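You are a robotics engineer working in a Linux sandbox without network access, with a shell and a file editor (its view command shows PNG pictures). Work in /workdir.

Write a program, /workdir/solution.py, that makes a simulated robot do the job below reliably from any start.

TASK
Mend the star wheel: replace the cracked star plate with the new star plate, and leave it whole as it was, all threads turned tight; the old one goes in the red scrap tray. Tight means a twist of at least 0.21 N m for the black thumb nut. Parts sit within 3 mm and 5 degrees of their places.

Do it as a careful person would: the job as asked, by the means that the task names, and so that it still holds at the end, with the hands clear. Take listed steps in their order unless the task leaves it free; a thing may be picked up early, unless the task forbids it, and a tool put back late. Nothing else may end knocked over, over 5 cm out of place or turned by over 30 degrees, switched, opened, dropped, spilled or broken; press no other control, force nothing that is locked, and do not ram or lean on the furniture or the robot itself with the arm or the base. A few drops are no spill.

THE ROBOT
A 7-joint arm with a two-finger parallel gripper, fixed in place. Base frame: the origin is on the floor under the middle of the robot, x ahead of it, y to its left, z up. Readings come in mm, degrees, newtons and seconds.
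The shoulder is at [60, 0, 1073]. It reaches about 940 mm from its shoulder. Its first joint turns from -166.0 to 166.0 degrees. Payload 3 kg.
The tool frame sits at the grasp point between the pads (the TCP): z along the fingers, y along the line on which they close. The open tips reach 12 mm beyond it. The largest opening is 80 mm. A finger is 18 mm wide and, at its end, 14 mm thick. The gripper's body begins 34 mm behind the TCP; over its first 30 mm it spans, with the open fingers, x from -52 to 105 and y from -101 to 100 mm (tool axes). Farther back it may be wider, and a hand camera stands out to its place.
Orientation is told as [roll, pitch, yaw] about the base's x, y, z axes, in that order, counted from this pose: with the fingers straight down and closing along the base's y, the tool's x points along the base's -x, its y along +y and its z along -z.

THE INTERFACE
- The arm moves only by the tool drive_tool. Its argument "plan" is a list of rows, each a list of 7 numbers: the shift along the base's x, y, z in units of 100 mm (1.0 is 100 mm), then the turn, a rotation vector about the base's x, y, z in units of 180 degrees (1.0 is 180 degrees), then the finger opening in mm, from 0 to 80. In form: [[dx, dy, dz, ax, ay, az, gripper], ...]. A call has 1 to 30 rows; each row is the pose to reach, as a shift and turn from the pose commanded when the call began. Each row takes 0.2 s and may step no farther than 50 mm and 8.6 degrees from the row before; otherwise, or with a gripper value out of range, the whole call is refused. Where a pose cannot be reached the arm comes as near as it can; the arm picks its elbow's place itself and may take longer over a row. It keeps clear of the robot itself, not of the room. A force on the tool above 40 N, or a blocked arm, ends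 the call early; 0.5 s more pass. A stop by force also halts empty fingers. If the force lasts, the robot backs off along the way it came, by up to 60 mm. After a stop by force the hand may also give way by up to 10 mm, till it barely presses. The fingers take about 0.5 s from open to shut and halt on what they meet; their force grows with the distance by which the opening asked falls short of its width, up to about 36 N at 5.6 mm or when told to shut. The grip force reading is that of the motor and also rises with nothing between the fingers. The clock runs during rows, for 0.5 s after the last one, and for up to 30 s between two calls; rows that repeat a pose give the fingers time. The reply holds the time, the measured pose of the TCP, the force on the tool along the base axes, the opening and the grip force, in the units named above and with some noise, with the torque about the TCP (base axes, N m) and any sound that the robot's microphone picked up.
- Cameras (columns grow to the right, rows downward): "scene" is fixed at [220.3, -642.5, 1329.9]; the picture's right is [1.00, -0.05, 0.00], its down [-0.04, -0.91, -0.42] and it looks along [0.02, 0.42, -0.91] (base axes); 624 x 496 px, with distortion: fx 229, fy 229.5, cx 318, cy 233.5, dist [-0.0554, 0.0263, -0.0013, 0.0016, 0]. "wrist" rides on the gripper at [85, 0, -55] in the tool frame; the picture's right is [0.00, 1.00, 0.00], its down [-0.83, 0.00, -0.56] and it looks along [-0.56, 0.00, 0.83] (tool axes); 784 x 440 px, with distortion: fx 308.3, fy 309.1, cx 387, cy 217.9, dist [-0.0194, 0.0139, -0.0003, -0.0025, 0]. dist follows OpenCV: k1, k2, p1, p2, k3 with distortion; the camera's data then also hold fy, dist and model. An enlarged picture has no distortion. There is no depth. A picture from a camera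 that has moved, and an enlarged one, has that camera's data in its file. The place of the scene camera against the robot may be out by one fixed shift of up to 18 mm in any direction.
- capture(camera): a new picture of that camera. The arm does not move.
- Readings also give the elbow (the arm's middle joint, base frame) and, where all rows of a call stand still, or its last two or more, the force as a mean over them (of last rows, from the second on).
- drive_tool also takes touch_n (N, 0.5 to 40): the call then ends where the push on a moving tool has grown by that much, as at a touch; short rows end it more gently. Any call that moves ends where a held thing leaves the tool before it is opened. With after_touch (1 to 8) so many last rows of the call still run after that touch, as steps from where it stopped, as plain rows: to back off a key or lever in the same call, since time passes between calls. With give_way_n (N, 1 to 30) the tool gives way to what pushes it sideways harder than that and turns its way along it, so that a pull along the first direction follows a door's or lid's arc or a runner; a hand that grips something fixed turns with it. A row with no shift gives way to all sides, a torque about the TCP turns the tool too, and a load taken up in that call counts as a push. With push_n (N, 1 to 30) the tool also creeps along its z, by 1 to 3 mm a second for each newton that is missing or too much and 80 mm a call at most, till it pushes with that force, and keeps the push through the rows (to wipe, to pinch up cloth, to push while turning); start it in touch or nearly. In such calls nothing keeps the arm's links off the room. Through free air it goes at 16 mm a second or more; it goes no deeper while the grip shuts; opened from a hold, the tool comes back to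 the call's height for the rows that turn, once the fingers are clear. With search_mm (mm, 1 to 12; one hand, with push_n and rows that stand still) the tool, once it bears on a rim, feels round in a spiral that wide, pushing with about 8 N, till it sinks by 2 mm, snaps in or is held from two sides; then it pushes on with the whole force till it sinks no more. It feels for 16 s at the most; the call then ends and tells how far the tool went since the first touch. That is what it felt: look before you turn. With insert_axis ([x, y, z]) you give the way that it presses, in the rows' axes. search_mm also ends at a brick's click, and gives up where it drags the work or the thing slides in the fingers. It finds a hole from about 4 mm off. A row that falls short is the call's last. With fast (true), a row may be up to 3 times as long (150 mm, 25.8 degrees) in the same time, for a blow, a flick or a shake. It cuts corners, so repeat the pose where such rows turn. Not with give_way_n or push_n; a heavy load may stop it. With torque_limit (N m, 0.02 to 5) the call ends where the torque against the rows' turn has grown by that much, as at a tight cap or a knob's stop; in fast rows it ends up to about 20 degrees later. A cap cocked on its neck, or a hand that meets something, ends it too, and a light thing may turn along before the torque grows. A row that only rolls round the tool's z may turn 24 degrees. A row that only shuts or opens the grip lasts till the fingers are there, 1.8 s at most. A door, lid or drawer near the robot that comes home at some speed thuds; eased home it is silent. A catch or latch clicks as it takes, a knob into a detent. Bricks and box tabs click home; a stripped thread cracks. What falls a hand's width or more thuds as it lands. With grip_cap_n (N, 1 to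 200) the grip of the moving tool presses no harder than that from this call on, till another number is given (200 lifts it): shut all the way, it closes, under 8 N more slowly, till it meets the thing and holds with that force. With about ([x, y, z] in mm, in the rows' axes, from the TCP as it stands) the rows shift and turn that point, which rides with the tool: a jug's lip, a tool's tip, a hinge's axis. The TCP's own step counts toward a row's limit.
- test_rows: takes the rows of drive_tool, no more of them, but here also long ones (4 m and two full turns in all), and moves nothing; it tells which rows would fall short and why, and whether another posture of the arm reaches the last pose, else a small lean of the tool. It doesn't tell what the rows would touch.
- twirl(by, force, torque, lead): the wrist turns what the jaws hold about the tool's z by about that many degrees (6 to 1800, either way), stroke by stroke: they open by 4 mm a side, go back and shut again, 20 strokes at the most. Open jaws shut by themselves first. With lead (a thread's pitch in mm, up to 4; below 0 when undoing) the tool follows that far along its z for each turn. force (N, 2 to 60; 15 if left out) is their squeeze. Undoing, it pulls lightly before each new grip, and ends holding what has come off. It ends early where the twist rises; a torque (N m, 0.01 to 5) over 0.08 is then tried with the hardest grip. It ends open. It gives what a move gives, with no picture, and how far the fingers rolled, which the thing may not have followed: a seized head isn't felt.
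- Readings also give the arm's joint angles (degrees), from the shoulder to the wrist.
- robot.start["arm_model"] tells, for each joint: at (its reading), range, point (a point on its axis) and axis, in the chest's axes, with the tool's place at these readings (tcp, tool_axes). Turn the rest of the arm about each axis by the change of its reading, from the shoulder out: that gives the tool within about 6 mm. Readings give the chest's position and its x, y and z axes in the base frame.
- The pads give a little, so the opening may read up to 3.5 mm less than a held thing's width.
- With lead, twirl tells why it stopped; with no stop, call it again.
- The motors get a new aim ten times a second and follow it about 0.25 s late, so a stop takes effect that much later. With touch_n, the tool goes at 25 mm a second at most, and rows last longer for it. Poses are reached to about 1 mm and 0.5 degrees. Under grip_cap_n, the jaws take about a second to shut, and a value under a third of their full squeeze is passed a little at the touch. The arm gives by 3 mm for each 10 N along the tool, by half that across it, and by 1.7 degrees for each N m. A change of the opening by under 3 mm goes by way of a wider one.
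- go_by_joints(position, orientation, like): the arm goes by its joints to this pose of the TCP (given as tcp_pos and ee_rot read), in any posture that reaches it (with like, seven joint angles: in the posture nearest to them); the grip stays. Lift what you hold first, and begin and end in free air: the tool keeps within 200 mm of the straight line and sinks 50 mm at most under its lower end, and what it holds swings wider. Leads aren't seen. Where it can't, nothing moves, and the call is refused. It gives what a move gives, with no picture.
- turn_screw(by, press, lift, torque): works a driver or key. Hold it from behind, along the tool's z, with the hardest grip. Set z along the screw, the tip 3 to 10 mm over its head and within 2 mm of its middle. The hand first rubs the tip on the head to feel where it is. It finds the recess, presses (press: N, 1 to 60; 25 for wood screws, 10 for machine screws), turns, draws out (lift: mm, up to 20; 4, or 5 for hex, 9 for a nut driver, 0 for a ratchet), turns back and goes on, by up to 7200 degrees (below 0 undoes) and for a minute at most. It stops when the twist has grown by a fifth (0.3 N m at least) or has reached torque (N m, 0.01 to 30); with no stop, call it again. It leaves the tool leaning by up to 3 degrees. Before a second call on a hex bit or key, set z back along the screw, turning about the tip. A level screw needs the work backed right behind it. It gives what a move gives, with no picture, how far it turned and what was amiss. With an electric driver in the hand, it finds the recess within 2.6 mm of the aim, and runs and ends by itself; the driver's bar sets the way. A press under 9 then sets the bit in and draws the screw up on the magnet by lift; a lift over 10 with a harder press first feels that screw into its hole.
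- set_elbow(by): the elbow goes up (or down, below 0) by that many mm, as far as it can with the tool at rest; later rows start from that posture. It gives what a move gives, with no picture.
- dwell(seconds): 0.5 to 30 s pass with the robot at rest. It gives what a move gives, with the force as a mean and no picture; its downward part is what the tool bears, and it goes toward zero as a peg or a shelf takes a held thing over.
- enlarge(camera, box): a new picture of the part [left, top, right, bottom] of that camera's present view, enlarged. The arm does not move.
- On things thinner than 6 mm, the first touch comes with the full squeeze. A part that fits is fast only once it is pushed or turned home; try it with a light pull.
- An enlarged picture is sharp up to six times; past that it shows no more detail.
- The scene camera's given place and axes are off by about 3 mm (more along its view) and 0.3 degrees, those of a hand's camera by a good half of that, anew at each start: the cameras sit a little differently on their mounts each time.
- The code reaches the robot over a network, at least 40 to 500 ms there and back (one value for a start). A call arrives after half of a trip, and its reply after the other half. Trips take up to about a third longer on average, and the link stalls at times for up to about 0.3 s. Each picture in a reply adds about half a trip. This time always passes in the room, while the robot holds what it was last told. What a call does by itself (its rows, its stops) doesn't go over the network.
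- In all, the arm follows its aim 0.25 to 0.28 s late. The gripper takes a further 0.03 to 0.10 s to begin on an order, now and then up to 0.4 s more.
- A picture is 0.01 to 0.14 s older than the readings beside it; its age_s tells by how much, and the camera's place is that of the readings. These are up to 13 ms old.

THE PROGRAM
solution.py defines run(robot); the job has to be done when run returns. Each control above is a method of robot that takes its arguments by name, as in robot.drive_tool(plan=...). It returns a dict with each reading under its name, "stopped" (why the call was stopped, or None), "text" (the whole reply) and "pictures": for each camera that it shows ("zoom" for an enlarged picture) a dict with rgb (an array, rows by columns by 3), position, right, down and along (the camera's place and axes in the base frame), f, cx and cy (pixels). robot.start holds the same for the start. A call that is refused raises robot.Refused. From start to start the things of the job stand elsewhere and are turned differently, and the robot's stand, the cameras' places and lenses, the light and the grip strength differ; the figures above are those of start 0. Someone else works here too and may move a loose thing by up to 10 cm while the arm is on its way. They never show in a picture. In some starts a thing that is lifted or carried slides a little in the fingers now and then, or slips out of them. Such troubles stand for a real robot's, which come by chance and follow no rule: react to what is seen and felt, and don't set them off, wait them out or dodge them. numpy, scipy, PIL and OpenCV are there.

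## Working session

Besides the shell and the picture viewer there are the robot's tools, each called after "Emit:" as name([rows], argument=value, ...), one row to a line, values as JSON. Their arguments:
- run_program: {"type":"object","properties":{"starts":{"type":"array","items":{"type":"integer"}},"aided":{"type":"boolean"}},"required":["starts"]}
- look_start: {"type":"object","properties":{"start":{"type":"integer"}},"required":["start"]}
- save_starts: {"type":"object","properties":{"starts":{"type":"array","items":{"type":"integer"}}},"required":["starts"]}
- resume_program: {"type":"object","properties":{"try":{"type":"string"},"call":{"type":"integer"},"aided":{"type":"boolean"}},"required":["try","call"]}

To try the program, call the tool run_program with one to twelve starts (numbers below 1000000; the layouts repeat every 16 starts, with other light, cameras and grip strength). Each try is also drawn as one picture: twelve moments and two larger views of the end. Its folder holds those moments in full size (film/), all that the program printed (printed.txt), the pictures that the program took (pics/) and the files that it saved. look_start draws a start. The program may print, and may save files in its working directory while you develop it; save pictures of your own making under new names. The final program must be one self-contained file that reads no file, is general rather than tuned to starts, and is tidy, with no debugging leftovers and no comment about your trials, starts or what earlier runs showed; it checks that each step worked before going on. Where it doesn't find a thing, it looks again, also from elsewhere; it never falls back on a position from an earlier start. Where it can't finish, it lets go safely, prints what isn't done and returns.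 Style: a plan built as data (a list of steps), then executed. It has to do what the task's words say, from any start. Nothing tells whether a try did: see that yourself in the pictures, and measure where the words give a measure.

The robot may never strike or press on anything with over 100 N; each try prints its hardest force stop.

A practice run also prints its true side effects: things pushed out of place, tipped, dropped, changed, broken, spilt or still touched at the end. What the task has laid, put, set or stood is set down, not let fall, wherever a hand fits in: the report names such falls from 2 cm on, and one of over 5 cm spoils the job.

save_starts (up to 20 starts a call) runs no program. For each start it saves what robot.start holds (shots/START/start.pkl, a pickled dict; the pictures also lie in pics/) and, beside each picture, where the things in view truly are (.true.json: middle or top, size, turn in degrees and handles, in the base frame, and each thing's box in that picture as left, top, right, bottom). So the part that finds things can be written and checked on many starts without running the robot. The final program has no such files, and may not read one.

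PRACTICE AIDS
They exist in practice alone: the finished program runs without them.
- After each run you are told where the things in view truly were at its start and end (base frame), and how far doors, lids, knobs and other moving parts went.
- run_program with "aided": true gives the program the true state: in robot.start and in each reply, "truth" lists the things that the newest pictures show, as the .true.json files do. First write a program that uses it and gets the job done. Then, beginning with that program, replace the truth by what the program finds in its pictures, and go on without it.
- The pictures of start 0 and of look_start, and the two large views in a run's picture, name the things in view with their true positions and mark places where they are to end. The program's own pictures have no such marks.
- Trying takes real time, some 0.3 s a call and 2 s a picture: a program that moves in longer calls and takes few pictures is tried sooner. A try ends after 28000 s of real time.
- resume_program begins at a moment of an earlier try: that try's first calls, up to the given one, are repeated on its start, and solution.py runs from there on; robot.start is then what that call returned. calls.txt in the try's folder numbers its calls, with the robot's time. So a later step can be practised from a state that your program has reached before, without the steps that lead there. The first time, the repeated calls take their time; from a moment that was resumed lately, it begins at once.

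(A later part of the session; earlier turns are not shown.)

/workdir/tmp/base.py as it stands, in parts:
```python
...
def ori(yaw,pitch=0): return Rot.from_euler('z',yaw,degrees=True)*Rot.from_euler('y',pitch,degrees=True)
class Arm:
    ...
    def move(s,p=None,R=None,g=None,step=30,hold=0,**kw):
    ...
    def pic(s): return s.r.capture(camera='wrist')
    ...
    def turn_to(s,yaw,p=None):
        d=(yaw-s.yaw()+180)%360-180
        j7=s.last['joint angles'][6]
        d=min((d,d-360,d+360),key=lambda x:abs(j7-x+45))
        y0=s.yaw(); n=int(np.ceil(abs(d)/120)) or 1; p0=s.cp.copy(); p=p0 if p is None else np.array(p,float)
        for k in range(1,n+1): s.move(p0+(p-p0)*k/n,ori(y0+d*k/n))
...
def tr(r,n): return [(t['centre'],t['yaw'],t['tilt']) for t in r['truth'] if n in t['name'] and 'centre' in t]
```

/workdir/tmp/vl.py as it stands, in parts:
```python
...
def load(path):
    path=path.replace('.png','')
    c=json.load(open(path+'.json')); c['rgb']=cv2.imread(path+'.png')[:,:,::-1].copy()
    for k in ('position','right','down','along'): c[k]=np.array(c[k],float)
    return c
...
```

View /workdir/tmp/m.png

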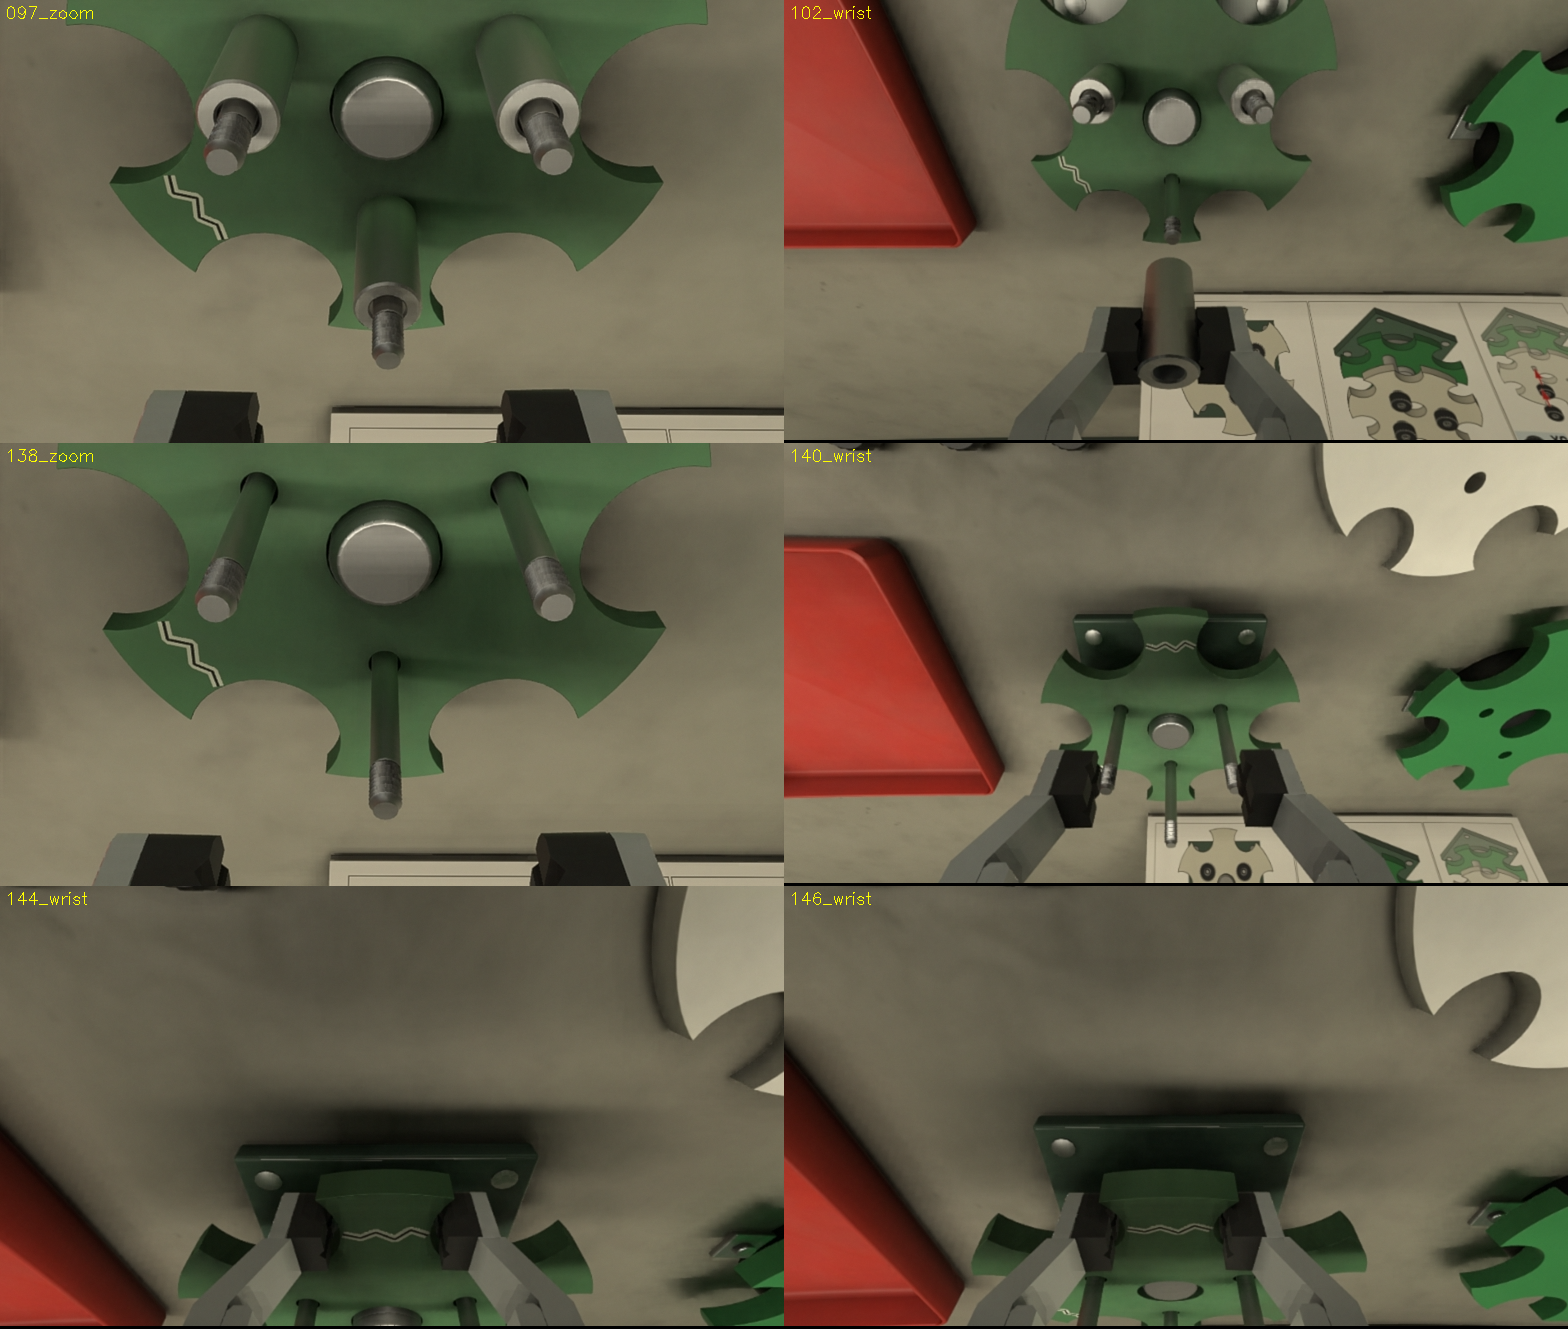

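```bash
mkdir -p /workdir/src; cd /workdir; cat > src/a_vision.py <<'E'
import numpy as np
import cv2
from scipy.spatial.transform import Rotation as Rot


def unit(v):
    return v / np.linalg.norm(v, axis=-1, keepdims=True)


def about_z(degrees):
    return Rot.from_euler("z", degrees, degrees=True)


def heading(degrees):
    a = np.radians(degrees)
    return np.stack([np.cos(a), np.sin(a), 0 * a], -1)


class Pose:
    """A place and a turn. Parts have their origin in the middle of their top face."""

    def __init__(self, p, R=None):
        self.p = np.array(p, float)
        self.R = Rot.identity() if R is None else R

    def __mul__(self, other):
        return Pose(self.apply(other.p), self.R * other.R)

    def apply(self, points):
        return np.asarray(points, float) @ self.R.as_matrix().T + self.p

    def inv(self):
        return Pose(-self.R.inv().apply(self.p), self.R.inv())

    def shifted(self, by):
        return Pose(self.p + by, self.R)

    def nudged(self, d):
        """Shifted by d[:3] (mm) and turned about its own origin by d[3:] (degrees)."""
        return Pose(self.p + d[:3], Rot.from_rotvec(d[3:], degrees=True) * self.R)

    @property
    def up(self):
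        return self.R.apply([0, 0, 1])

    @property
    def yaw(self):
        x = self.R.apply([1, 0, 0])
        return np.degrees(np.arctan2(x[1], x[0]))

    @property
    def tilt(self):
        return np.degrees(np.arccos(np.clip(self.up[2], -1, 1)))


class Shape:
    """A flat part: a disc less some round cuts, with a height."""

    def __init__(self, radius, height, cuts, period, spacing):
        self.radius, self.height, self.cuts, self.period = radius, height, cuts, period
        points, normals = [], []
        for x, y, r, outward in [(0, 0, radius, 1)] + [(*cut, -1) for cut in cuts]:
            n = heading(np.linspace(0, 360, max(24, int(2 * np.pi * r / spacing)), endpoint=False))
            p = np.array([x, y, 0]) + r * n
            real = self.solid(p - 0.5 * outward * n)
            points.append(p[real])
            normals.append(outward * n[real])
        self.points, self.normals = np.vstack(points), np.vstack(normals)

    def solid(self, p):
        inside = np.hypot(p[..., 0], p[..., 1]) < self.radius
        for x, y, r in self.cuts:
            inside &= np.hypot(p[..., 0] - x, p[..., 1] - y) > r
        return inside

    def edges(self, eye):
        """Points and directions of the edges that an eye (in the part's frame) sees."""
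        along = np.cross([0, 0, 1], self.normals)
        foot = self.points - [0, 0, self.height]
        sight = eye - foot
        shown = (sight * self.normals).sum(1) > 0.15 * np.linalg.norm(sight, axis=1)
        for share in (0.3, 0.65, 1.0):
            shown &= ~self.solid(foot + sight * share * self.height / np.maximum(sight[:, 2:], 1e-3))
        points, directions = [self.points, foot[shown]], [along, along[shown]]
        distance = np.hypot(eye[0], eye[1])
        if self.period is None and distance > 1.5 * self.radius:
            depths = np.arange(1.0, self.height, 1.0)[:, None] * [0, 0, -1]
            for side in (-1, 1):
                angle = np.arctan2(eye[1], eye[0]) + side * np.arccos(self.radius / distance)
                points.append(self.radius * heading(np.degrees(angle)) + depths)
                directions.append(np.tile([0, 0, 1.0], (len(depths), 1)))
        return np.vstack(points), np.vstack(directions)


def star_plate(pocket, R=86.0, ring=78.5, hole=4.75, bore=15.75, circle=37.0):
    cuts = [(*(ring * heading(a))[:2], pocket) for a in range(30, 360, 60)]
    cuts += [(*(circle * heading(a))[:2], hole) for a in (0, 120, 240)]
    return Shape(R, 10.0, cuts + [(0, 0, bore)], 120, 2.0)


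class View:
    """A picture with its camera; mount corrects the camera's given place, in its own axes."""

    def __init__(self, picture, mount=np.zeros(6), hidden=()):
        self.rgb = cv2.GaussianBlur(picture["rgb"].astype(np.float32), (0, 0), 0.6)
        axes = np.array([picture[k] for k in ("right", "down", "along")], float)
        self.given = Pose(picture["position"], Rot.from_matrix(axes.T))
        self.focal = np.array([picture["f"], picture.get("fy") or picture["f"]])
        self.centre = np.array([picture["cx"], picture["cy"]])
        self.dist = np.zeros(5) if picture.get("dist") is None else np.array(picture["dist"], float)
        self.remount(mount)
        self.usable = np.zeros(self.rgb.shape[:2], np.uint8)
        self.usable[4:-4, 4:-4] = 1
        for corners in hidden:
            cv2.fillConvexPoly(self.usable, cv2.convexHull(self.project(corners).astype(np.int32)), 0)

    def remount(self, mount):
        self.pose = self.given * Pose([0, 0, 0]).nudged(mount)

    def project(self, points):
        q = self.pose.inv().apply(points)
        depth = np.maximum(q[..., 2], 1e-3)
        x, y = np.clip(q[..., 0] / depth, -3, 3), np.clip(q[..., 1] / depth, -3, 3)
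        k1, k2, p1, p2, k3 = self.dist
        r2 = x * x + y * y
        g = 1 + np.minimum(r2, 3) * (k1 + np.minimum(r2, 3) * (k2 + np.minimum(r2, 3) * k3))
        bent = [x * g + 2 * p1 * x * y + p2 * (r2 + 2 * x * x), y * g + p1 * (r2 + 2 * y * y) + 2 * p2 * x * y]
        return np.stack(bent, -1) * self.focal + self.centre

    def sample(self, pixels, image=None, how=cv2.INTER_LINEAR):
        pixels = pixels.astype(np.float32)
        return cv2.remap(self.rgb if image is None else image, pixels[..., 0], pixels[..., 1], how)

    def shows(self, pixels):
        return self.sample(pixels.reshape(1, -1, 2), self.usable, cv2.INTER_NEAREST).reshape(pixels.shape[:-1]) > 0


def trace(view, shape, pose, reach):
    """For each edge point of the part: the nearest clear edge in the picture, within reach pixels."""
    points, directions = shape.edges(pose.inv().apply(view.pose.p))
    pixels = view.project(pose.apply(points))
    keep = view.shows(pixels)
    if keep.sum() < 5:
        return None
    points, pixels = points[keep], pixels[keep]
    along = unit(view.project(pose.apply(points + 0.1 * directions[keep])) - pixels + 1e-9)
    across = along[:, ::-1] * [1, -1]
    steps = np.arange(-reach - 1.5, reach + 1.51, 0.5)
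    lines = pixels[:, None] + steps[:, None] * across[:, None]
    colour = sum(view.sample(lines + s * along[:, None], how=cv2.INTER_CUBIC) for s in (-1, 0, 1)) / 3
    rise = np.linalg.norm(colour[:, 2:] - colour[:, :-2], axis=2)
    mid, left, right = rise[:, 1:-1], rise[:, :-2], rise[:, 2:]
    floor = 1.5 + 0.015 * colour.mean((1, 2))[:, None]
    peak = (mid >= left) & (mid > right) & (mid > floor)
    merit = peak * np.sqrt(mid) * np.exp(-0.5 * (steps[2:-2] / (0.6 * reach)) ** 2)
    i, k = np.arange(len(points)), merit.argmax(1)
    bend = np.minimum(left[i, k] - 2 * mid[i, k] + right[i, k], -1e-6)
    offset = steps[2:-2][k] + 0.25 * (left[i, k] - right[i, k]) / bend
    weight = (merit[i, k] > 0) * np.minimum(1, mid[i, k] / (4 * floor[:, 0]))
    return points, pixels + np.clip(offset, -99, 99)[:, None] * across, across, weight


def fit(views, shape, pose, free, reaches=(10, 6, 4, 3, 2, 2), mount=None):
    """Fit a part's pose (and, if given, the camera's mount) to the edges in the views.

    free holds how far each of x, y, z (mm) and the three turns (degrees) is expected to be off.
    Gives the pose, the share of edge points that were met, and the mount.
    """
    start, share = pose, 0.0
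    slack = np.r_[free, [] if mount is None else [2.5, 2.5, 2.5, 0.3, 0.3, 0.3]]
    live = np.flatnonzero(slack)
    x = np.r_[np.zeros(6), [] if mount is None else mount]

    def misses(x, traced):
        pose = start.nudged(x[:6])
        if mount is not None:
            for view in views:
                view.remount(x[6:])
        return np.concatenate([((v.project(pose.apply(p)) - goal) * n).sum(1) for v, (p, goal, n, _) in traced])

    for reach in reaches:
        traced = [(v, t) for v in views if (t := trace(v, shape, pose, reach))]
        if not traced:
            return start, 0.0, mount
        strength = np.concatenate([t[3] for _, t in traced])
        miss = misses(x, traced)
        slope = np.stack([(misses(x + 0.01 * np.eye(len(x))[j], traced) - miss) / 0.01 for j in live], 1)
        step = np.zeros(len(live))
        for width in np.geomspace(reach, max(0.35, reach / 6), 5):
            w = strength / (1 + ((miss + slope @ step) / width) ** 2) ** 2
            prior = 1 / slack[live] ** 2
            step = -np.linalg.solve((slope.T * w) @ slope + np.diag(prior), (slope.T * w) @ miss + prior * x[live])
        x[live] += step
        pose = start.nudged(x[:6])
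        share = np.mean((np.abs(misses(x, traced)) < 1.0) & (strength > 0))
    return pose, share, None if mount is None else x[6:]
E
cat > tmp/dev.py <<'E'
import sys, json, glob, pickle
exec(open('/workdir/src/a_vision.py').read())
def loadpic(path):
    path=path.replace('.png','')
    c=json.load(open(path+'.json')); c['rgb']=cv2.imread(path+'.png')[:,:,::-1].copy(); return c
def draw(view,items,sc=2,gain=1.0):
    im=cv2.resize(np.clip(view.rgb*gain,0,255).astype(np.uint8),None,fx=sc,fy=sc,interpolation=cv2.INTER_CUBIC)
    u=cv2.resize(view.usable,None,fx=sc,fy=sc,interpolation=cv2.INTER_NEAREST); im[u==0]=im[u==0]*0.7+np.array([0,0,60])
    for shape,pose in items:
        p,_=shape.edges(pose.inv().apply(view.pose.p))
        for q in (view.project(pose.apply(p))+0.5)*sc-0.5:
            cv2.circle(im,tuple(np.round(q*16).astype(int).tolist()),12,(255,0,255),-1,cv2.LINE_AA,4)
    return im[:,:,::-1]
def ps(p): return f"{np.round(p.p,2)} yaw {p.yaw:.2f} tilt {p.tilt:.2f}"
E
cat > tmp/f1.py <<'E'
exec(open('/workdir/tmp/dev.py').read())
R='runs/006_start1/pics/'
vs=[View(loadpic(R+n)) for n in ('002_wrist','006_wrist','009_wrist','011_wrist')]
W=star_plate(19.5); p0=Pose([562,562,836],about_z(45))
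for v in vs:
    p,s,_=fit([v],W,p0,[5,5,5,0,0,5]); print(ps(p),s)
p,s,m=fit(vs,W,p0,[5,5,5,0,0,5],mount=np.zeros(6),reaches=(10,6,4,3,3,2,2,2)); print(ps(p),s,m.round(2))
for v in vs:
    q,s,_=fit([v],W,p,[5,5,5,0,0,5]); print(ps(q),s)
def circles(vs,shape,p):
    # per-circle geometry: fit centre distance and radius of each family
    fam={}
    for v in vs:
        t=trace(v,shape,p,2)
        if t is None: continue
        pts,goal,n,w=t
        base=v.project(p.apply(pts))
        for i in range(len(pts)):
            if w[i]<0.5: continue
            cs=[(0,0,shape.radius)]+shape.cuts
            k=np.argmin([abs(np.hypot(pts[i,0]-x,pts[i,1]-y)-r) for x,y,r in cs]); x,y,r=cs[k]
            nn=unit(np.array([pts[i,0]-x,pts[i,1]-y,0])); c=np.array([x,y,0.]); cd=c/np.linalg.norm(c) if c.any() else c
            J=[(v.project(p.apply(pts[i]+0.01*d))-base[i])@n[i]/0.01 for d in (nn,cd)]
            fam.setdefault((round(r,2),pts[i,2]),[]).append(J+[(goal[i]-base[i])@n[i]])
    for k,a in sorted(fam.items()):
        a=np.array(a); x=np.zeros(2)
        for it in range(8):
            w=1/(1+((a[:,:2]@x-a[:,2])/0.5)**2); x=np.linalg.lstsq(a[:,:2]*w[:,None],a[:,2]*w,rcond=None)[0]
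        print(k,len(a),'dr,dcentre',x.round(2))
circles(vs,W,p)
vv=[View(loadpic(R+n),m) for n in ('074_wrist','075_zoom','083_wrist')]
for v in vv[:2]: 
    q,s,_=fit([v],W,p,[5,5,5,0,0,5]); print(ps(q),s)
q,s,_=fit([vv[2]],W,Pose([562,561,865],about_z(45)),[5,5,5,3,3,5]); print(ps(q),s); circles([vv[2]],W,q)
print('green'); G=star_plate(24.5)
R2='runs/007_start1/pics/'
vg=[View(loadpic(R2+n),m) for n in ('137_wrist','138_zoom','140_wrist')]
g,s,_=fit(vg,G,Pose([562,562,786],about_z(45)),[5,5,5,0,0,5]); print(ps(g),s); circles(vg,G,g)
vn=[View(loadpic(R+n),m) for n in ('002_wrist','009_wrist','011_wrist')]
n,s,_=fit(vn,G,Pose([382,764,768],about_z(57)),[5,5,5,0,0,5]); print(ps(n),s); circles(vn,G,n)
cv2.imwrite('tmp/a.png',np.vstack([draw(vs[1],[(W,p)]),draw(vg[1],[(G,g)])]))
E
time python3 tmp/f1.py
```

```text
[565.37 562.6  835.69] yaw 44.91 tilt 0.00 0.8878205128205128
[562.17 564.09 835.98] yaw 44.87 tilt 0.00 0.8554421768707483
[563.9  564.99 835.77] yaw 44.96 tilt 0.00 0.8476027397260274
[565.08 562.9  835.69] yaw 45.00 tilt 0.00 0.8313458262350937
[563.5  563.43 835.88] yaw 45.11 tilt 0.00 0.8518052057094878 [ 0.33 -0.84 -0.48 -0.08  0.33 -0.06]
[563.54 563.44 835.89] yaw 45.09 tilt 0.00 0.8892455858747994
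[563.69 563.6  836.08] yaw 45.06 tilt 0.00 0.8639455782312925
[563.42 563.43 835.9 ] yaw 45.13 tilt 0.00 0.852991452991453
[563.53 563.38 835.8 ] yaw 45.18 tilt 0.00 0.8313458262350937
(4.75, np.float64(-10.0)) 41 dr,dcentre [ 0.04 -0.36]
(4.75, np.float64(0.0)) 98 dr,dcentre [ 0.  -0.5]
(15.75, np.float64(-10.0)) 87 dr,dcentre [6.00000000e-02 4.41825487e+08]
(15.75, np.float64(0.0)) 196 dr,dcentre [-7.00000000e-02  3.18079705e+09]
(19.5, np.float64(-10.0)) 219 dr,dcentre [ 0.2  -0.22]
(19.5, np.float64(0.0)) 855 dr,dcentre [ 0.05 -0.32]
(86.0, np.float64(-10.0)) 25 dr,dcentre [ 5.00000000e-02 -4.37847488e+09]
(86.0, np.float64(0.0)) 600 dr,dcentre [5.00000000e-02 2.47012954e+08]
[563.39 563.45 836.45] yaw 45.10 tilt 0.00 0.8762886597938144
[562.87 563.83 836.06] yaw 45.17 tilt 0.00 0.5567282321899736
[563.4  562.05 865.18] yaw 45.18 tilt 0.18 0.6112266112266113
(4.75, np.float64(0.0)) 72 dr,dcentre [-0.01  0.1 ]
(15.75, np.float64(-10.0)) 9 dr,dcentre [5.10000000e-01 1.44772048e+10]
(15.75, np.float64(0.0)) 32 dr,dcentre [1.10000000e-01 2.35564943e+09]
(19.5, np.float64(-10.0)) 47 dr,dcentre [-0.1  -0.65]
(19.5, np.float64(0.0)) 148 dr,dcentre [ 0.07 -0.32]
(86.0, np.float64(0.0)) 90 dr,dcentre [0.00000000e+00 4.23650579e+08]
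green
[563.18 563.25 785.92] yaw 45.13 tilt 0.00 0.798569725864124
(4.75, np.float64(-10.0)) 22 dr,dcentre [ 0.13 -0.08]
(4.75, np.float64(0.0)) 164 dr,dcentre [0.08 0.06]
(15.75, np.float64(-10.0)) 20 dr,dcentre [ 1.80000000e-01 -1.35912287e+10]
(15.75, np.float64(0.0)) 142 dr,dcentre [8.0000000e-02 1.4178753e+09]
(24.5, np.float64(-10.0)) 190 dr,dcentre [ 0.43 -0.02]
(24.5, np.float64(0.0)) 653 dr,dcentre [-0.01 -0.45]
(86.0, np.float64(-10.0)) 19 dr,dcentre [-2.50000000e-01  1.64628555e+08]
(86.0, np.float64(0.0)) 277 dr,dcentre [ 7.00000000e-02 -5.30625753e+08]
[382.14 765.15 767.68] yaw 57.11 tilt 0.00 0.9762299613045882
(4.75, np.float64(0.0)) 203 dr,dcentre [-0.43  0.1 ]
(15.75, np.float64(-10.0)) 55 dr,dcentre [2.30000000e-01 4.87579745e+09]
(15.75, np.float64(0.0)) 147 dr,dcentre [-2.50000000e-01 -2.55425649e+09]
(24.5, np.float64(-10.0)) 275 dr,dcentre [0.54 0.06]
(24.5, np.float64(0.0)) 666 dr,dcentre [ 0.03 -0.23]
(86.0, np.float64(-10.0)) 130 dr,dcentre [-1.90000000e-01 -5.82650173e+09]
(86.0, np.float64(0.0)) 328 dr,dcentre [ 7.00000000e-02 -1.73696449e+09]
real	0m6.849s
user	0m4.011s
sys	0m1.566s
```

```bash
cd /workdir; cat > tmp/f2.py <<'E'
exec(open('/workdir/tmp/dev.py').read())
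import re
DOWN=Rot.from_matrix(np.diag([-1.,1,-1]))
def chk(pic,tcp,rpy):
    v=View(pic); T=Pose(tcp,Rot.from_euler('xyz',rpy,degrees=True)*DOWN)
    rel=T.inv()*v.given
    nom=Rot.from_matrix(np.array([[0,1,0],[-0.8269,0,-0.5623],[-0.5623,0,0.8269]]).T)
    print(np.round(rpy[2]),'tool',(rel.p-[85,0,-55]).round(2),(rel.R*nom.inv()).as_rotvec(degrees=True).round(2),'base',(v.given.p-T.apply([85,0,-55])).round(2),(v.given.R*(T.R*nom).inv()).as_rotvec(degrees=True).round(2))
R='runs/006_start1/'
L=[l for l in open(R+'printed.txt') if l.startswith(('up','lift','shut'))]
for l,n in zip(L,('022','043','062','081','083')):
    a=re.findall(r'\[[^\]]*\]',l); chk(loadpic(R+f'pics/{n}_wrist'),eval(a[0]),eval(a[1]))
R='runs/007_start1/'
L=[l for l in open(R+'printed.txt') if l.startswith(('up','lift'))]
for l,n in zip(L,('102','115','128','146','148')):
    a=re.findall(r'\[[^\]]*\]',l); chk(loadpic(R+f'pics/{n}_wrist'),eval(a[0]),eval(a[1]))
for s in range(16):
    d=pickle.load(open(f'shots/{s}/start.pkl','rb')); chk(d['pictures']['wrist'],d['tcp_pos'],d['ee_rot'])
E
python3 tmp/f2.py
```

```text
-114.0 tool [ 1.75  1.05 -0.06] [ 0.03 -0.    0.08] base [1.67 1.17 0.06] [ 0.01  0.03 -0.08]
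-94.0 tool [1.43 1.66 0.7 ] [-0.01  0.    0.14] base [ 1.77  1.31 -0.69] [ 0.   -0.01 -0.14]
-105.0 tool [1.95 1.1  0.14] [0.02 0.05 0.07] base [ 1.58  1.59 -0.15] [ 0.06  0.01 -0.07]
45.0 tool [-1.91  0.02  0.1 ] [-0.03  0.05  0.12] base [ 1.34  1.37 -0.1 ] [-0.02  0.06 -0.12]
45.0 tool [-1.75  0.04  0.45] [0.01 0.04 0.06] base [ 1.21  1.26 -0.45] [-0.03  0.02 -0.06]
45.0 tool [-1.66  0.28  0.25] [-0.   -0.02  0.07] base [ 0.97  1.37 -0.25] [ 0.02 -0.01 -0.07]
45.0 tool [-2.01 -0.22  0.09] [ 0.03 -0.01  0.06] base [ 1.57  1.26 -0.1 ] [-0.01 -0.03 -0.06]
45.0 tool [-2.08 -0.29  0.19] [-0.    0.01  0.06] base [ 1.67  1.26 -0.2 ] [-0.01  0.01 -0.06]
45.0 tool [-1.84  0.09  0.1 ] [-0.04 -0.02  0.12] base [ 1.25  1.36 -0.1 ] [ 0.04  0.01 -0.12]
45.0 tool [-1.77 -0.08  0.46] [-0.04 -0.04  0.07] base [ 1.32  1.19 -0.45] [ 0.06  0.   -0.07]
0.0 tool [ 0.4 -1.7  0.1] [-0.07 -0.02 -0.02] base [-0.4 -1.7 -0.1] [ 0.07 -0.02  0.02]
0.0 tool [-1.3  1.5  0.4] [0.   0.02 0.07] base [ 1.3  1.5 -0.4] [-0.    0.02 -0.07]
0.0 tool [ 1.5 -0.3  0.3] [ 0.02 -0.09 -0.03] base [-1.5 -0.3 -0.3] [-0.02 -0.09  0.03]
0.0 tool [-1.1  0.5  0. ] [ 0.04 -0.05  0.  ] base [1.1 0.5 0. ] [-0.04 -0.05 -0.  ]
0.0 tool [ 1.1 -1.2 -0.1] [-0.04  0.13 -0.05] base [-1.1 -1.2  0.1] [0.04 0.13 0.05]
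0.0 tool [-0.1  1.9  0.4] [0.03 0.01 0.01] base [ 0.1  1.9 -0.4] [-0.03  0.01 -0.01]
0.0 tool [1.4 1.3 0.1] [ 0.13 -0.01 -0.08] base [-1.4  1.3 -0.1] [-0.13 -0.01  0.08]
0.0 tool [-0.5  1.1  0.6] [-0.1  -0.02 -0.  ] base [ 0.5  1.1 -0.6] [ 0.1  -0.02  0.  ]
0.0 tool [1.6 0.6 0.3] [ 0.06 -0.01  0.01] base [-1.6  0.6 -0.3] [-0.06 -0.01 -0.01]
0.0 tool [ 1.  -0.4  0.2] [-0.02 -0.03 -0.02] base [-1.  -0.4 -0.2] [ 0.02 -0.03  0.02]
0.0 tool [ 1.8 -1.4  0.1] [0.09 0.1  0.02] base [-1.8 -1.4 -0.1] [-0.09  0.1  -0.02]
0.0 tool [-0.5  1.9  0.5] [-0.03  0.    0.05] base [ 0.5  1.9 -0.5] [ 0.03  0.   -0.05]
0.0 tool [0.3 1.6 0.1] [-0.01  0.04 -0.07] base [-0.3  1.6 -0.1] [0.01 0.04 0.07]
0.0 tool [0.5 1.9 0.1] [ 0.05 -0.    0.06] base [-0.5  1.9 -0.1] [-0.05 -0.   -0.06]
0.0 tool [ 0.8 -1.5  0.4] [-0.06  0.1   0.  ] base [-0.8 -1.5 -0.4] [ 0.06  0.1  -0.  ]
0.0 tool [-1.3  0.   0.1] [-0.01 -0.02 -0.01] base [ 1.3  0.  -0.1] [ 0.01 -0.02  0.01]
```

```bash
cd /workdir; for n in 006_start1/pics/074_wrist 006_start1/pics/075_zoom 007_start1/pics/096_wrist 007_start1/pics/097_zoom 007_start1/pics/137_wrist 007_start1/pics/138_zoom; do cut -c1-210 runs/$n.json; echo; done
cat src/a_vision.py tmp/base.py > solution.py; cat >> solution.py <<'E'
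FLIP=Rot.from_matrix(DOWN)
NOM=Pose([85,0,-55],Rot.from_matrix(np.array([[0,1,0],[-0.8269,0,-0.5623],[-0.5623,0,0.8269]]).T))
def view(a,m=np.zeros(6)):
    r=a.pic(); v=View(r['pictures']['wrist']); v.given=Pose(a.p,a.R*FLIP)*NOM; v.remount(m); return v,r
def run(robot):
    a=Arm(robot); G=star_plate(24.5,ring=78.2)
    t=[t for t in robot.start['truth'] if 'new' in t['name']][0]
    Y=t['yaw']+90; P=Pose(np.array(t['centre'])+[0,0,5],about_z(Y))
    a.move(P.apply([-120,0,200]),ori(Y))
    vs=[]
    for dy in (180,90,0):
        a.turn_to(Y+dy,P.apply([-70 if dy else -30,0,110])); vs.append(view(a)[0])
    P,s,m=fit(vs,G,P,[5,5,5,0,0,5],mount=np.zeros(6)); print('cal',P.p.round(2),P.yaw,s,m.round(2))
    for u,dz in ((-67.7,3.5),(-67.7,3.5),(-66.5,3.5),(-69,3.5),(-64,3.5),(-67.7,-3),(-65,-3),(-61,-3)):
        a.move(P.apply([-20,0,70]),ori(P.yaw),g=50); P,s,_=fit([view(a,m)[0]],G,P,[5,5,1,0,0,5])
        a.move(P.apply([u,0,30]),ori(P.yaw)); a.move(P.apply([u,0,dz]),step=10)
        a.move(g=0,hold=2); rel=P.inv().apply(a.p); w=a.w; p0=a.p.copy()
        a.move(a.cp+[0,0,8],step=2,hold=8); r=a.pic(); out=[]
        t0=tr(r,'new')
        R=a.cR
        for k in range(1,6):
            a.move(R=R*Rot.from_euler('y',2*k,degrees=True),hold=4)
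            out.append(round(float(np.dot(a.last['wrist_torque'],R.apply([0,1,0]))),2))
        print('u',u,'rel',rel.round(2),'w',w,'share',round(s,2),t0,out,tr(a.pic(),'new'))
        a.move(p0+[0,0,4],R); a.move(g=50); a.move(a.cp+[0,0,40])
E
```

```text
{"position": [502.7, 502.5, 955.4], "right": [-0.7045, 0.7097, -0.0057], "down": [0.5864, 0.5867, 0.5585], "along": [0.3997, 0.3901, -0.8295], "f": 308.3, "cx": 387.0, "cy": 217.9, "fy": 309.1, "dist": [-0.0194

{"position": [503.3, 503.2, 955.0], "right": [-0.7046, 0.7096, -0.0051], "down": [0.5866, 0.5864, 0.5586], "along": [0.3995, 0.3906, -0.8294], "f": 756.6, "cx": 383.3, "cy": 117.7, "age_s": 0.124}

{"position": [503.9, 500.9, 955.3], "right": [-0.7064, 0.7078, 0.0004], "down": [0.5848, 0.5832, 0.5638], "along": [0.3988, 0.3985, -0.826], "f": 308.3, "cx": 387.0, "cy": 217.9, "fy": 309.1, "dist": [-0.0194, 

{"position": [503.7, 501.0, 955.3], "right": [-0.7064, 0.7078, 0.0], "down": [0.5844, 0.5832, 0.5642], "along": [0.3994, 0.3986, -0.8257], "f": 681.3, "cx": 384.4, "cy": 194.7, "age_s": 0.119}

{"position": [503.8, 502.7, 952.1], "right": [-0.705, 0.7092, 0.0], "down": [0.5861, 0.5827, 0.5629], "along": [0.3992, 0.3969, -0.8265], "f": 308.3, "cx": 387.0, "cy": 217.9, "fy": 309.1, "dist": [-0.0194, 0.0

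{"position": [503.9, 502.5, 952.1], "right": [-0.705, 0.7092, 0.0002], "down": [0.5862, 0.5825, 0.5631], "along": [0.3993, 0.3972, -0.8264], "f": 681.3, "cx": 384.4, "cy": 194.7, "age_s": 0.112}
```

Emit:
run_program(starts=[13,2,7], aided=true)

```text
start 13: the program ran to its end; ended at 191 s after 136 calls; force stops 0; side effects: none; picture: runs/008_start13/film.png
truly, at the start (base frame, mm): new star plate middle [240.0, 622.0, 763.0], turned -33.0 degrees; spacer middle [447.0, 447.0, 806.0], turned -45.0 degrees; white star plate middle [421.0, 421.0, 831.0], turned -45.0 degrees; black thumb nut middle [447.0, 447.0, 844.0], turned -45.0 degrees; black thumb nut middle [385.0, 430.0, 844.0], turned -45.0 degrees; black thumb nut middle [430.0, 385.0, 844.0], turned -45.0 degrees; cracked star plate middle [421.0, 421.0, 781.0], turned -45.0 degrees; red scrap tray top [608.0, 226.0, 744.0], turned -45.0 degrees; scrap tray middle [608.0, 226.0, 754.0], turned -45.0 degrees
truly, at the end (base frame, mm): new star plate middle [248.0, 637.0, 763.0], turned -33.0 degrees; white star plate middle [421.0, 421.0, 831.0], turned -45.0 degrees; black thumb nut middle [447.0, 447.0, 844.0], turned -45.0 degrees; black thumb nut middle [385.0, 430.0, 844.0], turned -45.0 degrees; black thumb nut middle [430.0, 385.0, 844.0], turned -45.0 degrees; cracked star plate middle [421.0, 421.0, 781.0], turned -45.0 degrees; red scrap tray top [608.0, 226.0, 744.0], turned -45.0 degrees; leaflet middle [551.0, 773.0, 873.0], turned -24.0 degrees
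cal [240.36 622.16 770.12] 56.75103934189766 0.9686912961803381 [ 0.97  1.17  1.08 -0.29  0.01  0.11]
u -67.7 rel [-68.9    0.77   3.07] w 34.3 share 0.92 [([240.0, 622.0, 767.0], -33.0, 4)] [-0.13, -0.09, -0.08, -0.03, -0.08] [([240.0, 621.0, 767.0], -33.0, 5)]
u -67.7 rel [-68.59  -0.92   4.31] w 34.2 share 0.92 [([240.0, 623.0, 766.0], -32.0, 3)] [-0.02, -0.07, -0.12, -0.07, -0.17] [([238.0, 622.0, 767.0], -33.0, 5)]
u -66.5 rel [-66.33   0.76   4.27] w 33.7 share 0.91 [([240.0, 623.0, 771.0], -33.0, 0)] [0.12, 0.09, -0.32, -0.52, -0.46] [([240.0, 621.0, 767.0], -33.0, 5)]
u -69 rel [-68.58  -1.74   3.88] w 33.8 share 0.93 [([239.0, 623.0, 770.0], -32.0, 1)] [0.1, -0.14, -0.14, -0.12, -0.12] [([239.0, 621.0, 767.0], -33.0, 4)]
u -64 rel [-63.69  -0.17   3.82] w 33.8 share 0.93 [([242.0, 625.0, 770.0], -33.0, 2)] [0.09, 0.09, -0.32, -0.2, -0.29] [([242.0, 624.0, 767.0], -33.0, 5)]
u -67.7 rel [-67.92  -0.24  -3.98] w 34.4 share 0.92 [([243.0, 628.0, 771.0], -32.0, 0)] [0.1, 0.14, -0.26, -0.32, -0.39] [([243.0, 627.0, 767.0], -33.0, 5)]
u -65 rel [-63.82   0.27  -3.71] w 34.0 share 0.92 [([244.0, 630.0, 771.0], -33.0, 0)] [0.08, 0.09, -0.2, -0.25, -0.37] [([244.0, 629.0, 767.0], -33.0, 6)]
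u -61 rel [-60.71  -0.14  -0.15] w 34.3 share 0.93 [([248.0, 636.0, 767.0], -33.0, 0)] [0.13, -0.05, -0.03, -0.07, -0.07] [([248.0, 636.0, 765.0], -33.0, 4)]

start 2: the program ran to its end; ended at 237 s after 136 calls; force stops 0; side effects: none; picture: runs/008_start2/film.png
truly, at the start (base frame, mm): new star plate middle [382.0, 764.0, 763.0], turned -33.0 degrees; spacer middle [588.0, 588.0, 806.0], turned -45.0 degrees; spacer middle [572.0, 526.0, 806.0], turned -45.0 degrees; white star plate middle [562.0, 562.0, 831.0], turned -45.0 degrees; black thumb nut middle [588.0, 588.0, 844.0], turned -45.0 degrees; black thumb nut middle [526.0, 572.0, 844.0], turned -45.0 degrees; black thumb nut middle [572.0, 526.0, 844.0], turned -45.0 degrees; cracked star plate middle [562.0, 562.0, 781.0], turned -45.0 degrees; red scrap tray top [750.0, 368.0, 744.0], turned -45.0 degrees
truly, at the end (base frame, mm): new star plate middle [371.0, 741.0, 763.0], turned -29.0 degrees; white star plate middle [562.0, 562.0, 831.0], turned -45.0 degrees; black thumb nut middle [588.0, 588.0, 844.0], turned -45.0 degrees; black thumb nut middle [526.0, 572.0, 844.0], turned -45.0 degrees; black thumb nut middle [572.0, 526.0, 844.0], turned -45.0 degrees; cracked star plate middle [562.0, 562.0, 781.0], turned -45.0 degrees; red scrap tray top [750.0, 368.0, 744.0], turned -45.0 degrees; leaflet middle [712.0, 893.0, 873.0], turned -38.0 degrees
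cal [381.79 764.27 766.91] 57.48061041568964 0.8569667077681874 [-1.27 -0.76 -1.16 -0.01  0.31 -0.58]
u -67.7 rel [-70.16   0.49  11.36] w 34.3 share 0.94 [([383.0, 763.0, 766.0], -33.0, 4)] [0.02, 0.05, -0.0, -0.03, -0.03] [([381.0, 761.0, 767.0], -33.0, 4)]
u -67.7 rel [-69.71  -0.28  10.68] w 34.0 share 0.93 [([378.0, 759.0, 767.0], -32.0, 4)] [0.02, -0.06, 0.01, 0.02, -0.01] [([377.0, 758.0, 767.0], -32.0, 4)]
u -66.5 rel [-69.81  -0.42  10.93] w 34.3 share 0.94 [([377.0, 757.0, 766.0], -32.0, 3)] [0.06, -0.03, 0.02, -0.01, 0.04] [([376.0, 756.0, 767.0], -32.0, 4)]
u -69 rel [-70.78  -0.93  10.68] w 34.1 share 0.93 [([376.0, 753.0, 767.0], -31.0, 3)] [-0.01, 0.03, -0.04, -0.01, 0.04] [([374.0, 751.0, 767.0], -31.0, 4)]
u -64 rel [-67.5    1.23  11.23] w 33.9 share 0.92 [([375.0, 750.0, 767.0], -30.0, 3)] [-0.08, -0.04, -0.05, -0.09, -0.11] [([374.0, 749.0, 768.0], -30.0, 4)]
u -67.7 rel [-7.018e+01  7.000e-02  4.180e+00] w 34.5 share 0.93 [([372.0, 746.0, 767.0], -30.0, 3)] [-0.08, -0.08, -0.07, 0.03, -0.04] [([372.0, 745.0, 768.0], -30.0, 4)]
u -65 rel [-67.02   0.09   4.64] w 34.1 share 0.89 [([370.0, 744.0, 771.0], -29.0, 0)] [0.12, -0.04, -0.28, -0.34, -0.33] [([370.0, 744.0, 768.0], -29.0, 4)]
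u -61 rel [-63.79  -1.2    5.  ] w 34.0 share 0.92 [([372.0, 745.0, 770.0], -29.0, 0)] [0.07, -0.09, -0.12, -0.22, -0.25] [([371.0, 745.0, 768.0], -29.0, 4)]

start 7: the program ran to its end; ended at 222 s after 136 calls; force stops 1, the hardest at 40 N; side effects: none; picture: runs/008_start7/film.png
truly, at the start (base frame, mm): new star plate middle [693.0, -382.0, 763.0], turned -123.0 degrees; spacer middle [518.0, -588.0, 806.0], turned -135.0 degrees; spacer middle [456.0, -572.0, 806.0], turned -135.0 degrees; white star plate middle [491.0, -562.0, 831.0], turned -135.0 degrees; black thumb nut middle [518.0, -588.0, 844.0], turned -135.0 degrees; black thumb nut middle [501.0, -526.0, 844.0], turned -135.0 degrees; black thumb nut middle [456.0, -572.0, 844.0], turned -135.0 degrees; cracked star plate middle [491.0, -562.0, 781.0], turned -135.0 degrees; red scrap tray top [297.0, -750.0, 744.0], turned -135.0 degrees
truly, at the end (base frame, mm): new star plate middle [713.0, -385.0, 763.0], turned -118.0 degrees; white star plate middle [491.0, -562.0, 831.0], turned -135.0 degrees; black thumb nut middle [518.0, -588.0, 844.0], turned -135.0 degrees; black thumb nut middle [501.0, -526.0, 844.0], turned -135.0 degrees; black thumb nut middle [456.0, -572.0, 844.0], turned -135.0 degrees; cracked star plate middle [491.0, -562.0, 781.0], turned -135.0 degrees; red scrap tray top [297.0, -750.0, 744.0], turned -135.0 degrees; leaflet middle [858.0, -605.0, 873.0], turned -147.0 degrees
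cal [ 693.25 -381.82  768.6 ] -32.46042676605867 0.9285274183610598 [-1.37 -0.58 -0.55 -0.07  0.31 -0.7 ]
u -67.7 rel [-68.62   0.53   3.34] w 34.4 share 0.88 [([693.0, -382.0, 772.0], -123.0, 0)] [0.12, 0.1, -0.15, -0.13, -0.13] [([693.0, -381.0, 767.0], -123.0, 5)]
u -67.7 rel [-67.41   0.97   4.03] w 34.2 share 0.88 [([695.0, -381.0, 770.0], -122.0, 0)] [0.04, -0.11, -0.2, -0.18, -0.23] [([694.0, -381.0, 767.0], -122.0, 4)]
u -66.5 rel [-67.17  -0.97   2.72] w 33.8 share 0.85 [([696.0, -381.0, 772.0], -121.0, 0)] [0.12, 0.06, -0.21, -0.25, -0.28] [([696.0, -380.0, 767.0], -121.0, 5)]
u -69 rel [-70.     0.64   3.96] w 34.7 share 0.86 [([697.0, -381.0, 766.0], -121.0, 4)] [-0.05, -0.02, -0.05, -0.1, -0.04] [([695.0, -381.0, 767.0], -121.0, 4)]
u -64 rel [-64.39  -0.91   5.75] w 33.7 share 0.86 [([700.0, -381.0, 768.0], -120.0, 1)] [0.08, -0.15, -0.22, -0.12, -0.25] [([699.0, -380.0, 766.0], -120.0, 4)]
u -67.7 rel [-67.14   0.44  -3.81] w 34.2 share 0.85 [([700.0, -382.0, 770.0], -120.0, 0)] [0.11, 0.1, -0.3, -0.33, -0.36] [([700.0, -383.0, 767.0], -120.0, 5)]
u -65 rel [-65.2    0.27  -4.58] w 33.8 share 0.85 [([704.0, -384.0, 770.0], -119.0, 3)] [0.08, -0.06, -0.05, -0.11, -0.23] [([704.0, -384.0, 767.0], -119.0, 6)]
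u -61 rel [-59.1    1.44   1.6 ] w 33.9 share 0.84 [([712.0, -385.0, 769.0], -119.0, 0)] [0.11, 0.08, -0.19, -0.32, -0.28] [([711.0, -384.0, 766.0], -118.0, 6)]
```

```bash
cd /workdir; for R in $(ls -d runs/* | tail -3); do echo $R; cat $R/printed.txt | cut -c1-260; done
```

```text
runs/008_start13
cal [240.36 622.16 770.12] 56.75103934189766 0.9686912961803381 [ 0.97  1.17  1.08 -0.29  0.01  0.11]
u -67.7 rel [-68.9    0.77   3.07] w 34.3 share 0.92 [([240.0, 622.0, 767.0], -33.0, 4)] [-0.13, -0.09, -0.08, -0.03, -0.08] [([240.0, 621.0, 767.0], -33.0, 5)]
u -67.7 rel [-68.59  -0.92   4.31] w 34.2 share 0.92 [([240.0, 623.0, 766.0], -32.0, 3)] [-0.02, -0.07, -0.12, -0.07, -0.17] [([238.0, 622.0, 767.0], -33.0, 5)]
u -66.5 rel [-66.33   0.76   4.27] w 33.7 share 0.91 [([240.0, 623.0, 771.0], -33.0, 0)] [0.12, 0.09, -0.32, -0.52, -0.46] [([240.0, 621.0, 767.0], -33.0, 5)]
u -69 rel [-68.58  -1.74   3.88] w 33.8 share 0.93 [([239.0, 623.0, 770.0], -32.0, 1)] [0.1, -0.14, -0.14, -0.12, -0.12] [([239.0, 621.0, 767.0], -33.0, 4)]
u -64 rel [-63.69  -0.17   3.82] w 33.8 share 0.93 [([242.0, 625.0, 770.0], -33.0, 2)] [0.09, 0.09, -0.32, -0.2, -0.29] [([242.0, 624.0, 767.0], -33.0, 5)]
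u -67.7 rel [-67.92  -0.24  -3.98] w 34.4 share 0.92 [([243.0, 628.0, 771.0], -32.0, 0)] [0.1, 0.14, -0.26, -0.32, -0.39] [([243.0, 627.0, 767.0], -33.0, 5)]
u -65 rel [-63.82   0.27  -3.71] w 34.0 share 0.92 [([244.0, 630.0, 771.0], -33.0, 0)] [0.08, 0.09, -0.2, -0.25, -0.37] [([244.0, 629.0, 767.0], -33.0, 6)]
u -61 rel [-60.71  -0.14  -0.15] w 34.3 share 0.93 [([248.0, 636.0, 767.0], -33.0, 0)] [0.13, -0.05, -0.03, -0.07, -0.07] [([248.0, 636.0, 765.0], -33.0, 4)]
runs/008_start2
cal [381.79 764.27 766.91] 57.48061041568964 0.8569667077681874 [-1.27 -0.76 -1.16 -0.01  0.31 -0.58]
u -67.7 rel [-70.16   0.49  11.36] w 34.3 share 0.94 [([383.0, 763.0, 766.0], -33.0, 4)] [0.02, 0.05, -0.0, -0.03, -0.03] [([381.0, 761.0, 767.0], -33.0, 4)]
u -67.7 rel [-69.71  -0.28  10.68] w 34.0 share 0.93 [([378.0, 759.0, 767.0], -32.0, 4)] [0.02, -0.06, 0.01, 0.02, -0.01] [([377.0, 758.0, 767.0], -32.0, 4)]
u -66.5 rel [-69.81  -0.42  10.93] w 34.3 share 0.94 [([377.0, 757.0, 766.0], -32.0, 3)] [0.06, -0.03, 0.02, -0.01, 0.04] [([376.0, 756.0, 767.0], -32.0, 4)]
u -69 rel [-70.78  -0.93  10.68] w 34.1 share 0.93 [([376.0, 753.0, 767.0], -31.0, 3)] [-0.01, 0.03, -0.04, -0.01, 0.04] [([374.0, 751.0, 767.0], -31.0, 4)]
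u -64 rel [-67.5    1.23  11.23] w 33.9 share 0.92 [([375.0, 750.0, 767.0], -30.0, 3)] [-0.08, -0.04, -0.05, -0.09, -0.11] [([374.0, 749.0, 768.0], -30.0, 4)]
u -67.7 rel [-7.018e+01  7.000e-02  4.180e+00] w 34.5 share 0.93 [([372.0, 746.0, 767.0], -30.0, 3)] [-0.08, -0.08, -0.07, 0.03, -0.04] [([372.0, 745.0, 768.0], -30.0, 4)]
u -65 rel [-67.02   0.09   4.64] w 34.1 share 0.89 [([370.0, 744.0, 771.0], -29.0, 0)] [0.12, -0.04, -0.28, -0.34, -0.33] [([370.0, 744.0, 768.0], -29.0, 4)]
u -61 rel [-63.79  -1.2    5.  ] w 34.0 share 0.92 [([372.0, 745.0, 770.0], -29.0, 0)] [0.07, -0.09, -0.12, -0.22, -0.25] [([371.0, 745.0, 768.0], -29.0, 4)]
runs/008_start7
cal [ 693.25 -381.82  768.6 ] -32.46042676605867 0.9285274183610598 [-1.37 -0.58 -0.55 -0.07  0.31 -0.7 ]
u -67.7 rel [-68.62   0.53   3.34] w 34.4 share 0.88 [([693.0, -382.0, 772.0], -123.0, 0)] [0.12, 0.1, -0.15, -0.13, -0.13] [([693.0, -381.0, 767.0], -123.0, 5)]
u -67.7 rel [-67.41   0.97   4.03] w 34.2 share 0.88 [([695.0, -381.0, 770.0], -122.0, 0)] [0.04, -0.11, -0.2, -0.18, -0.23] [([694.0, -381.0, 767.0], -122.0, 4)]
u -66.5 rel [-67.17  -0.97   2.72] w 33.8 share 0.85 [([696.0, -381.0, 772.0], -121.0, 0)] [0.12, 0.06, -0.21, -0.25, -0.28] [([696.0, -380.0, 767.0], -121.0, 5)]
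u -69 rel [-70.     0.64   3.96] w 34.7 share 0.86 [([697.0, -381.0, 766.0], -121.0, 4)] [-0.05, -0.02, -0.05, -0.1, -0.04] [([695.0, -381.0, 767.0], -121.0, 4)]
u -64 rel [-64.39  -0.91   5.75] w 33.7 share 0.86 [([700.0, -381.0, 768.0], -120.0, 1)] [0.08, -0.15, -0.22, -0.12, -0.25] [([699.0, -380.0, 766.0], -120.0, 4)]
u -67.7 rel [-67.14   0.44  -3.81] w 34.2 share 0.85 [([700.0, -382.0, 770.0], -120.0, 0)] [0.11, 0.1, -0.3, -0.33, -0.36] [([700.0, -383.0, 767.0], -120.0, 5)]
u -65 rel [-65.2    0.27  -4.58] w 33.8 share 0.85 [([704.0, -384.0, 770.0], -119.0, 3)] [0.08, -0.06, -0.05, -0.11, -0.23] [([704.0, -384.0, 767.0], -119.0, 6)]
u -61 rel [-59.1    1.44   1.6 ] w 33.9 share 0.84 [([712.0, -385.0, 769.0], -119.0, 0)] [0.11, 0.08, -0.19, -0.32, -0.28] [([711.0, -384.0, 766.0], -118.0, 6)]
```

```bash
cd /workdir; tail -24 runs/007_start1/calls.txt | tr '\n' ';'; cat > tmp/f3.py <<'E'
exec(open('/workdir/tmp/dev.py').read())
FLIP=Rot.from_matrix(np.diag([-1.,1,-1]))
NOM=Pose([85,0,-55],Rot.from_matrix(np.array([[0,1,0],[-0.8269,0,-0.5623],[-0.5623,0,0.8269]]).T))
m=np.array([ 0.33,-0.84,-0.48,-0.08,0.33,-0.06])
def fingers(T,w):
    out=[]
    for s in (-1,1):
        out.append(T.apply([[x,s*(w/2+y),z] for x in (-10,10) for y in (-1,15.5) for z in (-9,13)]))
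        out.append(T.apply([[x,s*(w/2+y),z] for x,y,z in [(a,b,-3) for a in (-10.5,10.5) for b in (8,17)]+[(a,b,-40) for a in (-13,13) for b in (1,29)]]))
    return out
G=star_plate(24.5,ring=78.2); o=[]
for n,tcp,rpy,w,g in (('144',[512.8,512.2,789.4],[0,-0.1,44.9],34.8,Pose([562,562,786],about_z(45))),('146',[513.7,513.3,809.2],[0.1,0,44.8],34.5,Pose([562,562,794],about_z(45)*Rot.from_euler('y',9,degrees=True)))):
    pic=loadpic(f'runs/007_start1/pics/{n}_wrist'); T=Pose(tcp,Rot.from_euler('xyz',rpy,degrees=True)*FLIP)
    c=T*NOM; M=c.R.as_matrix(); pic.update(position=c.p,right=M[:,0],down=M[:,1],along=M[:,2])
    v=View(pic,m,fingers(T,w))
    for k in range(4):
        p,s,_=fit([v],G,g.nudged(np.random.randn(6)*[1,1,1,1,1,1]*k/2),[4,4,4,4,4,4]); print(ps(p),s)
    o.append(draw(v,[(G,p)],gain=1.5)[400:])
cv2.imwrite('tmp/a.png',np.vstack(o))
E
python3 tmp/f3.py
```

```text
111 643.8 s drive_tool;112 646.8 s drive_tool;113 647.9 s drive_tool;114 649.7 s drive_tool;115 649.9 s capture;116 651.3 s drive_tool;117 654.2 s drive_tool;118 654.4 s capture;119 654.8 s enlarge;120 656.2 s drive_tool;121 656.5 s capture;122 660.9 s drive_tool;123 661.2 s capture;124 663.0 s drive_tool;125 663.2 s capture;126 665.5 s drive_tool;127 665.7 s capture;128 667.4 s drive_tool;129 667.7 s capture;130 669.4 s drive_tool;131 669.7 s capture;132 671.5 s drive_tool;133 671.7 s capture;134 673.8 s drive_tool;[561.71 562.57 786.44] yaw 45.39 tilt 0.31 0.7914438502673797
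[561.71 562.57 786.45] yaw 45.39 tilt 0.30 0.7967914438502673
[561.71 562.57 786.44] yaw 45.39 tilt 0.31 0.8064516129032258
[561.71 562.57 786.45] yaw 45.38 tilt 0.31 0.8010752688172043
[562.41 563.07 794.  ] yaw 45.23 tilt 8.98 0.8565737051792829
[562.41 563.07 794.  ] yaw 45.23 tilt 8.98 0.8565737051792829
[562.41 563.07 794.  ] yaw 45.23 tilt 8.98 0.8565737051792829
[562.41 563.07 794.  ] yaw 45.23 tilt 8.99 0.852589641434263
```

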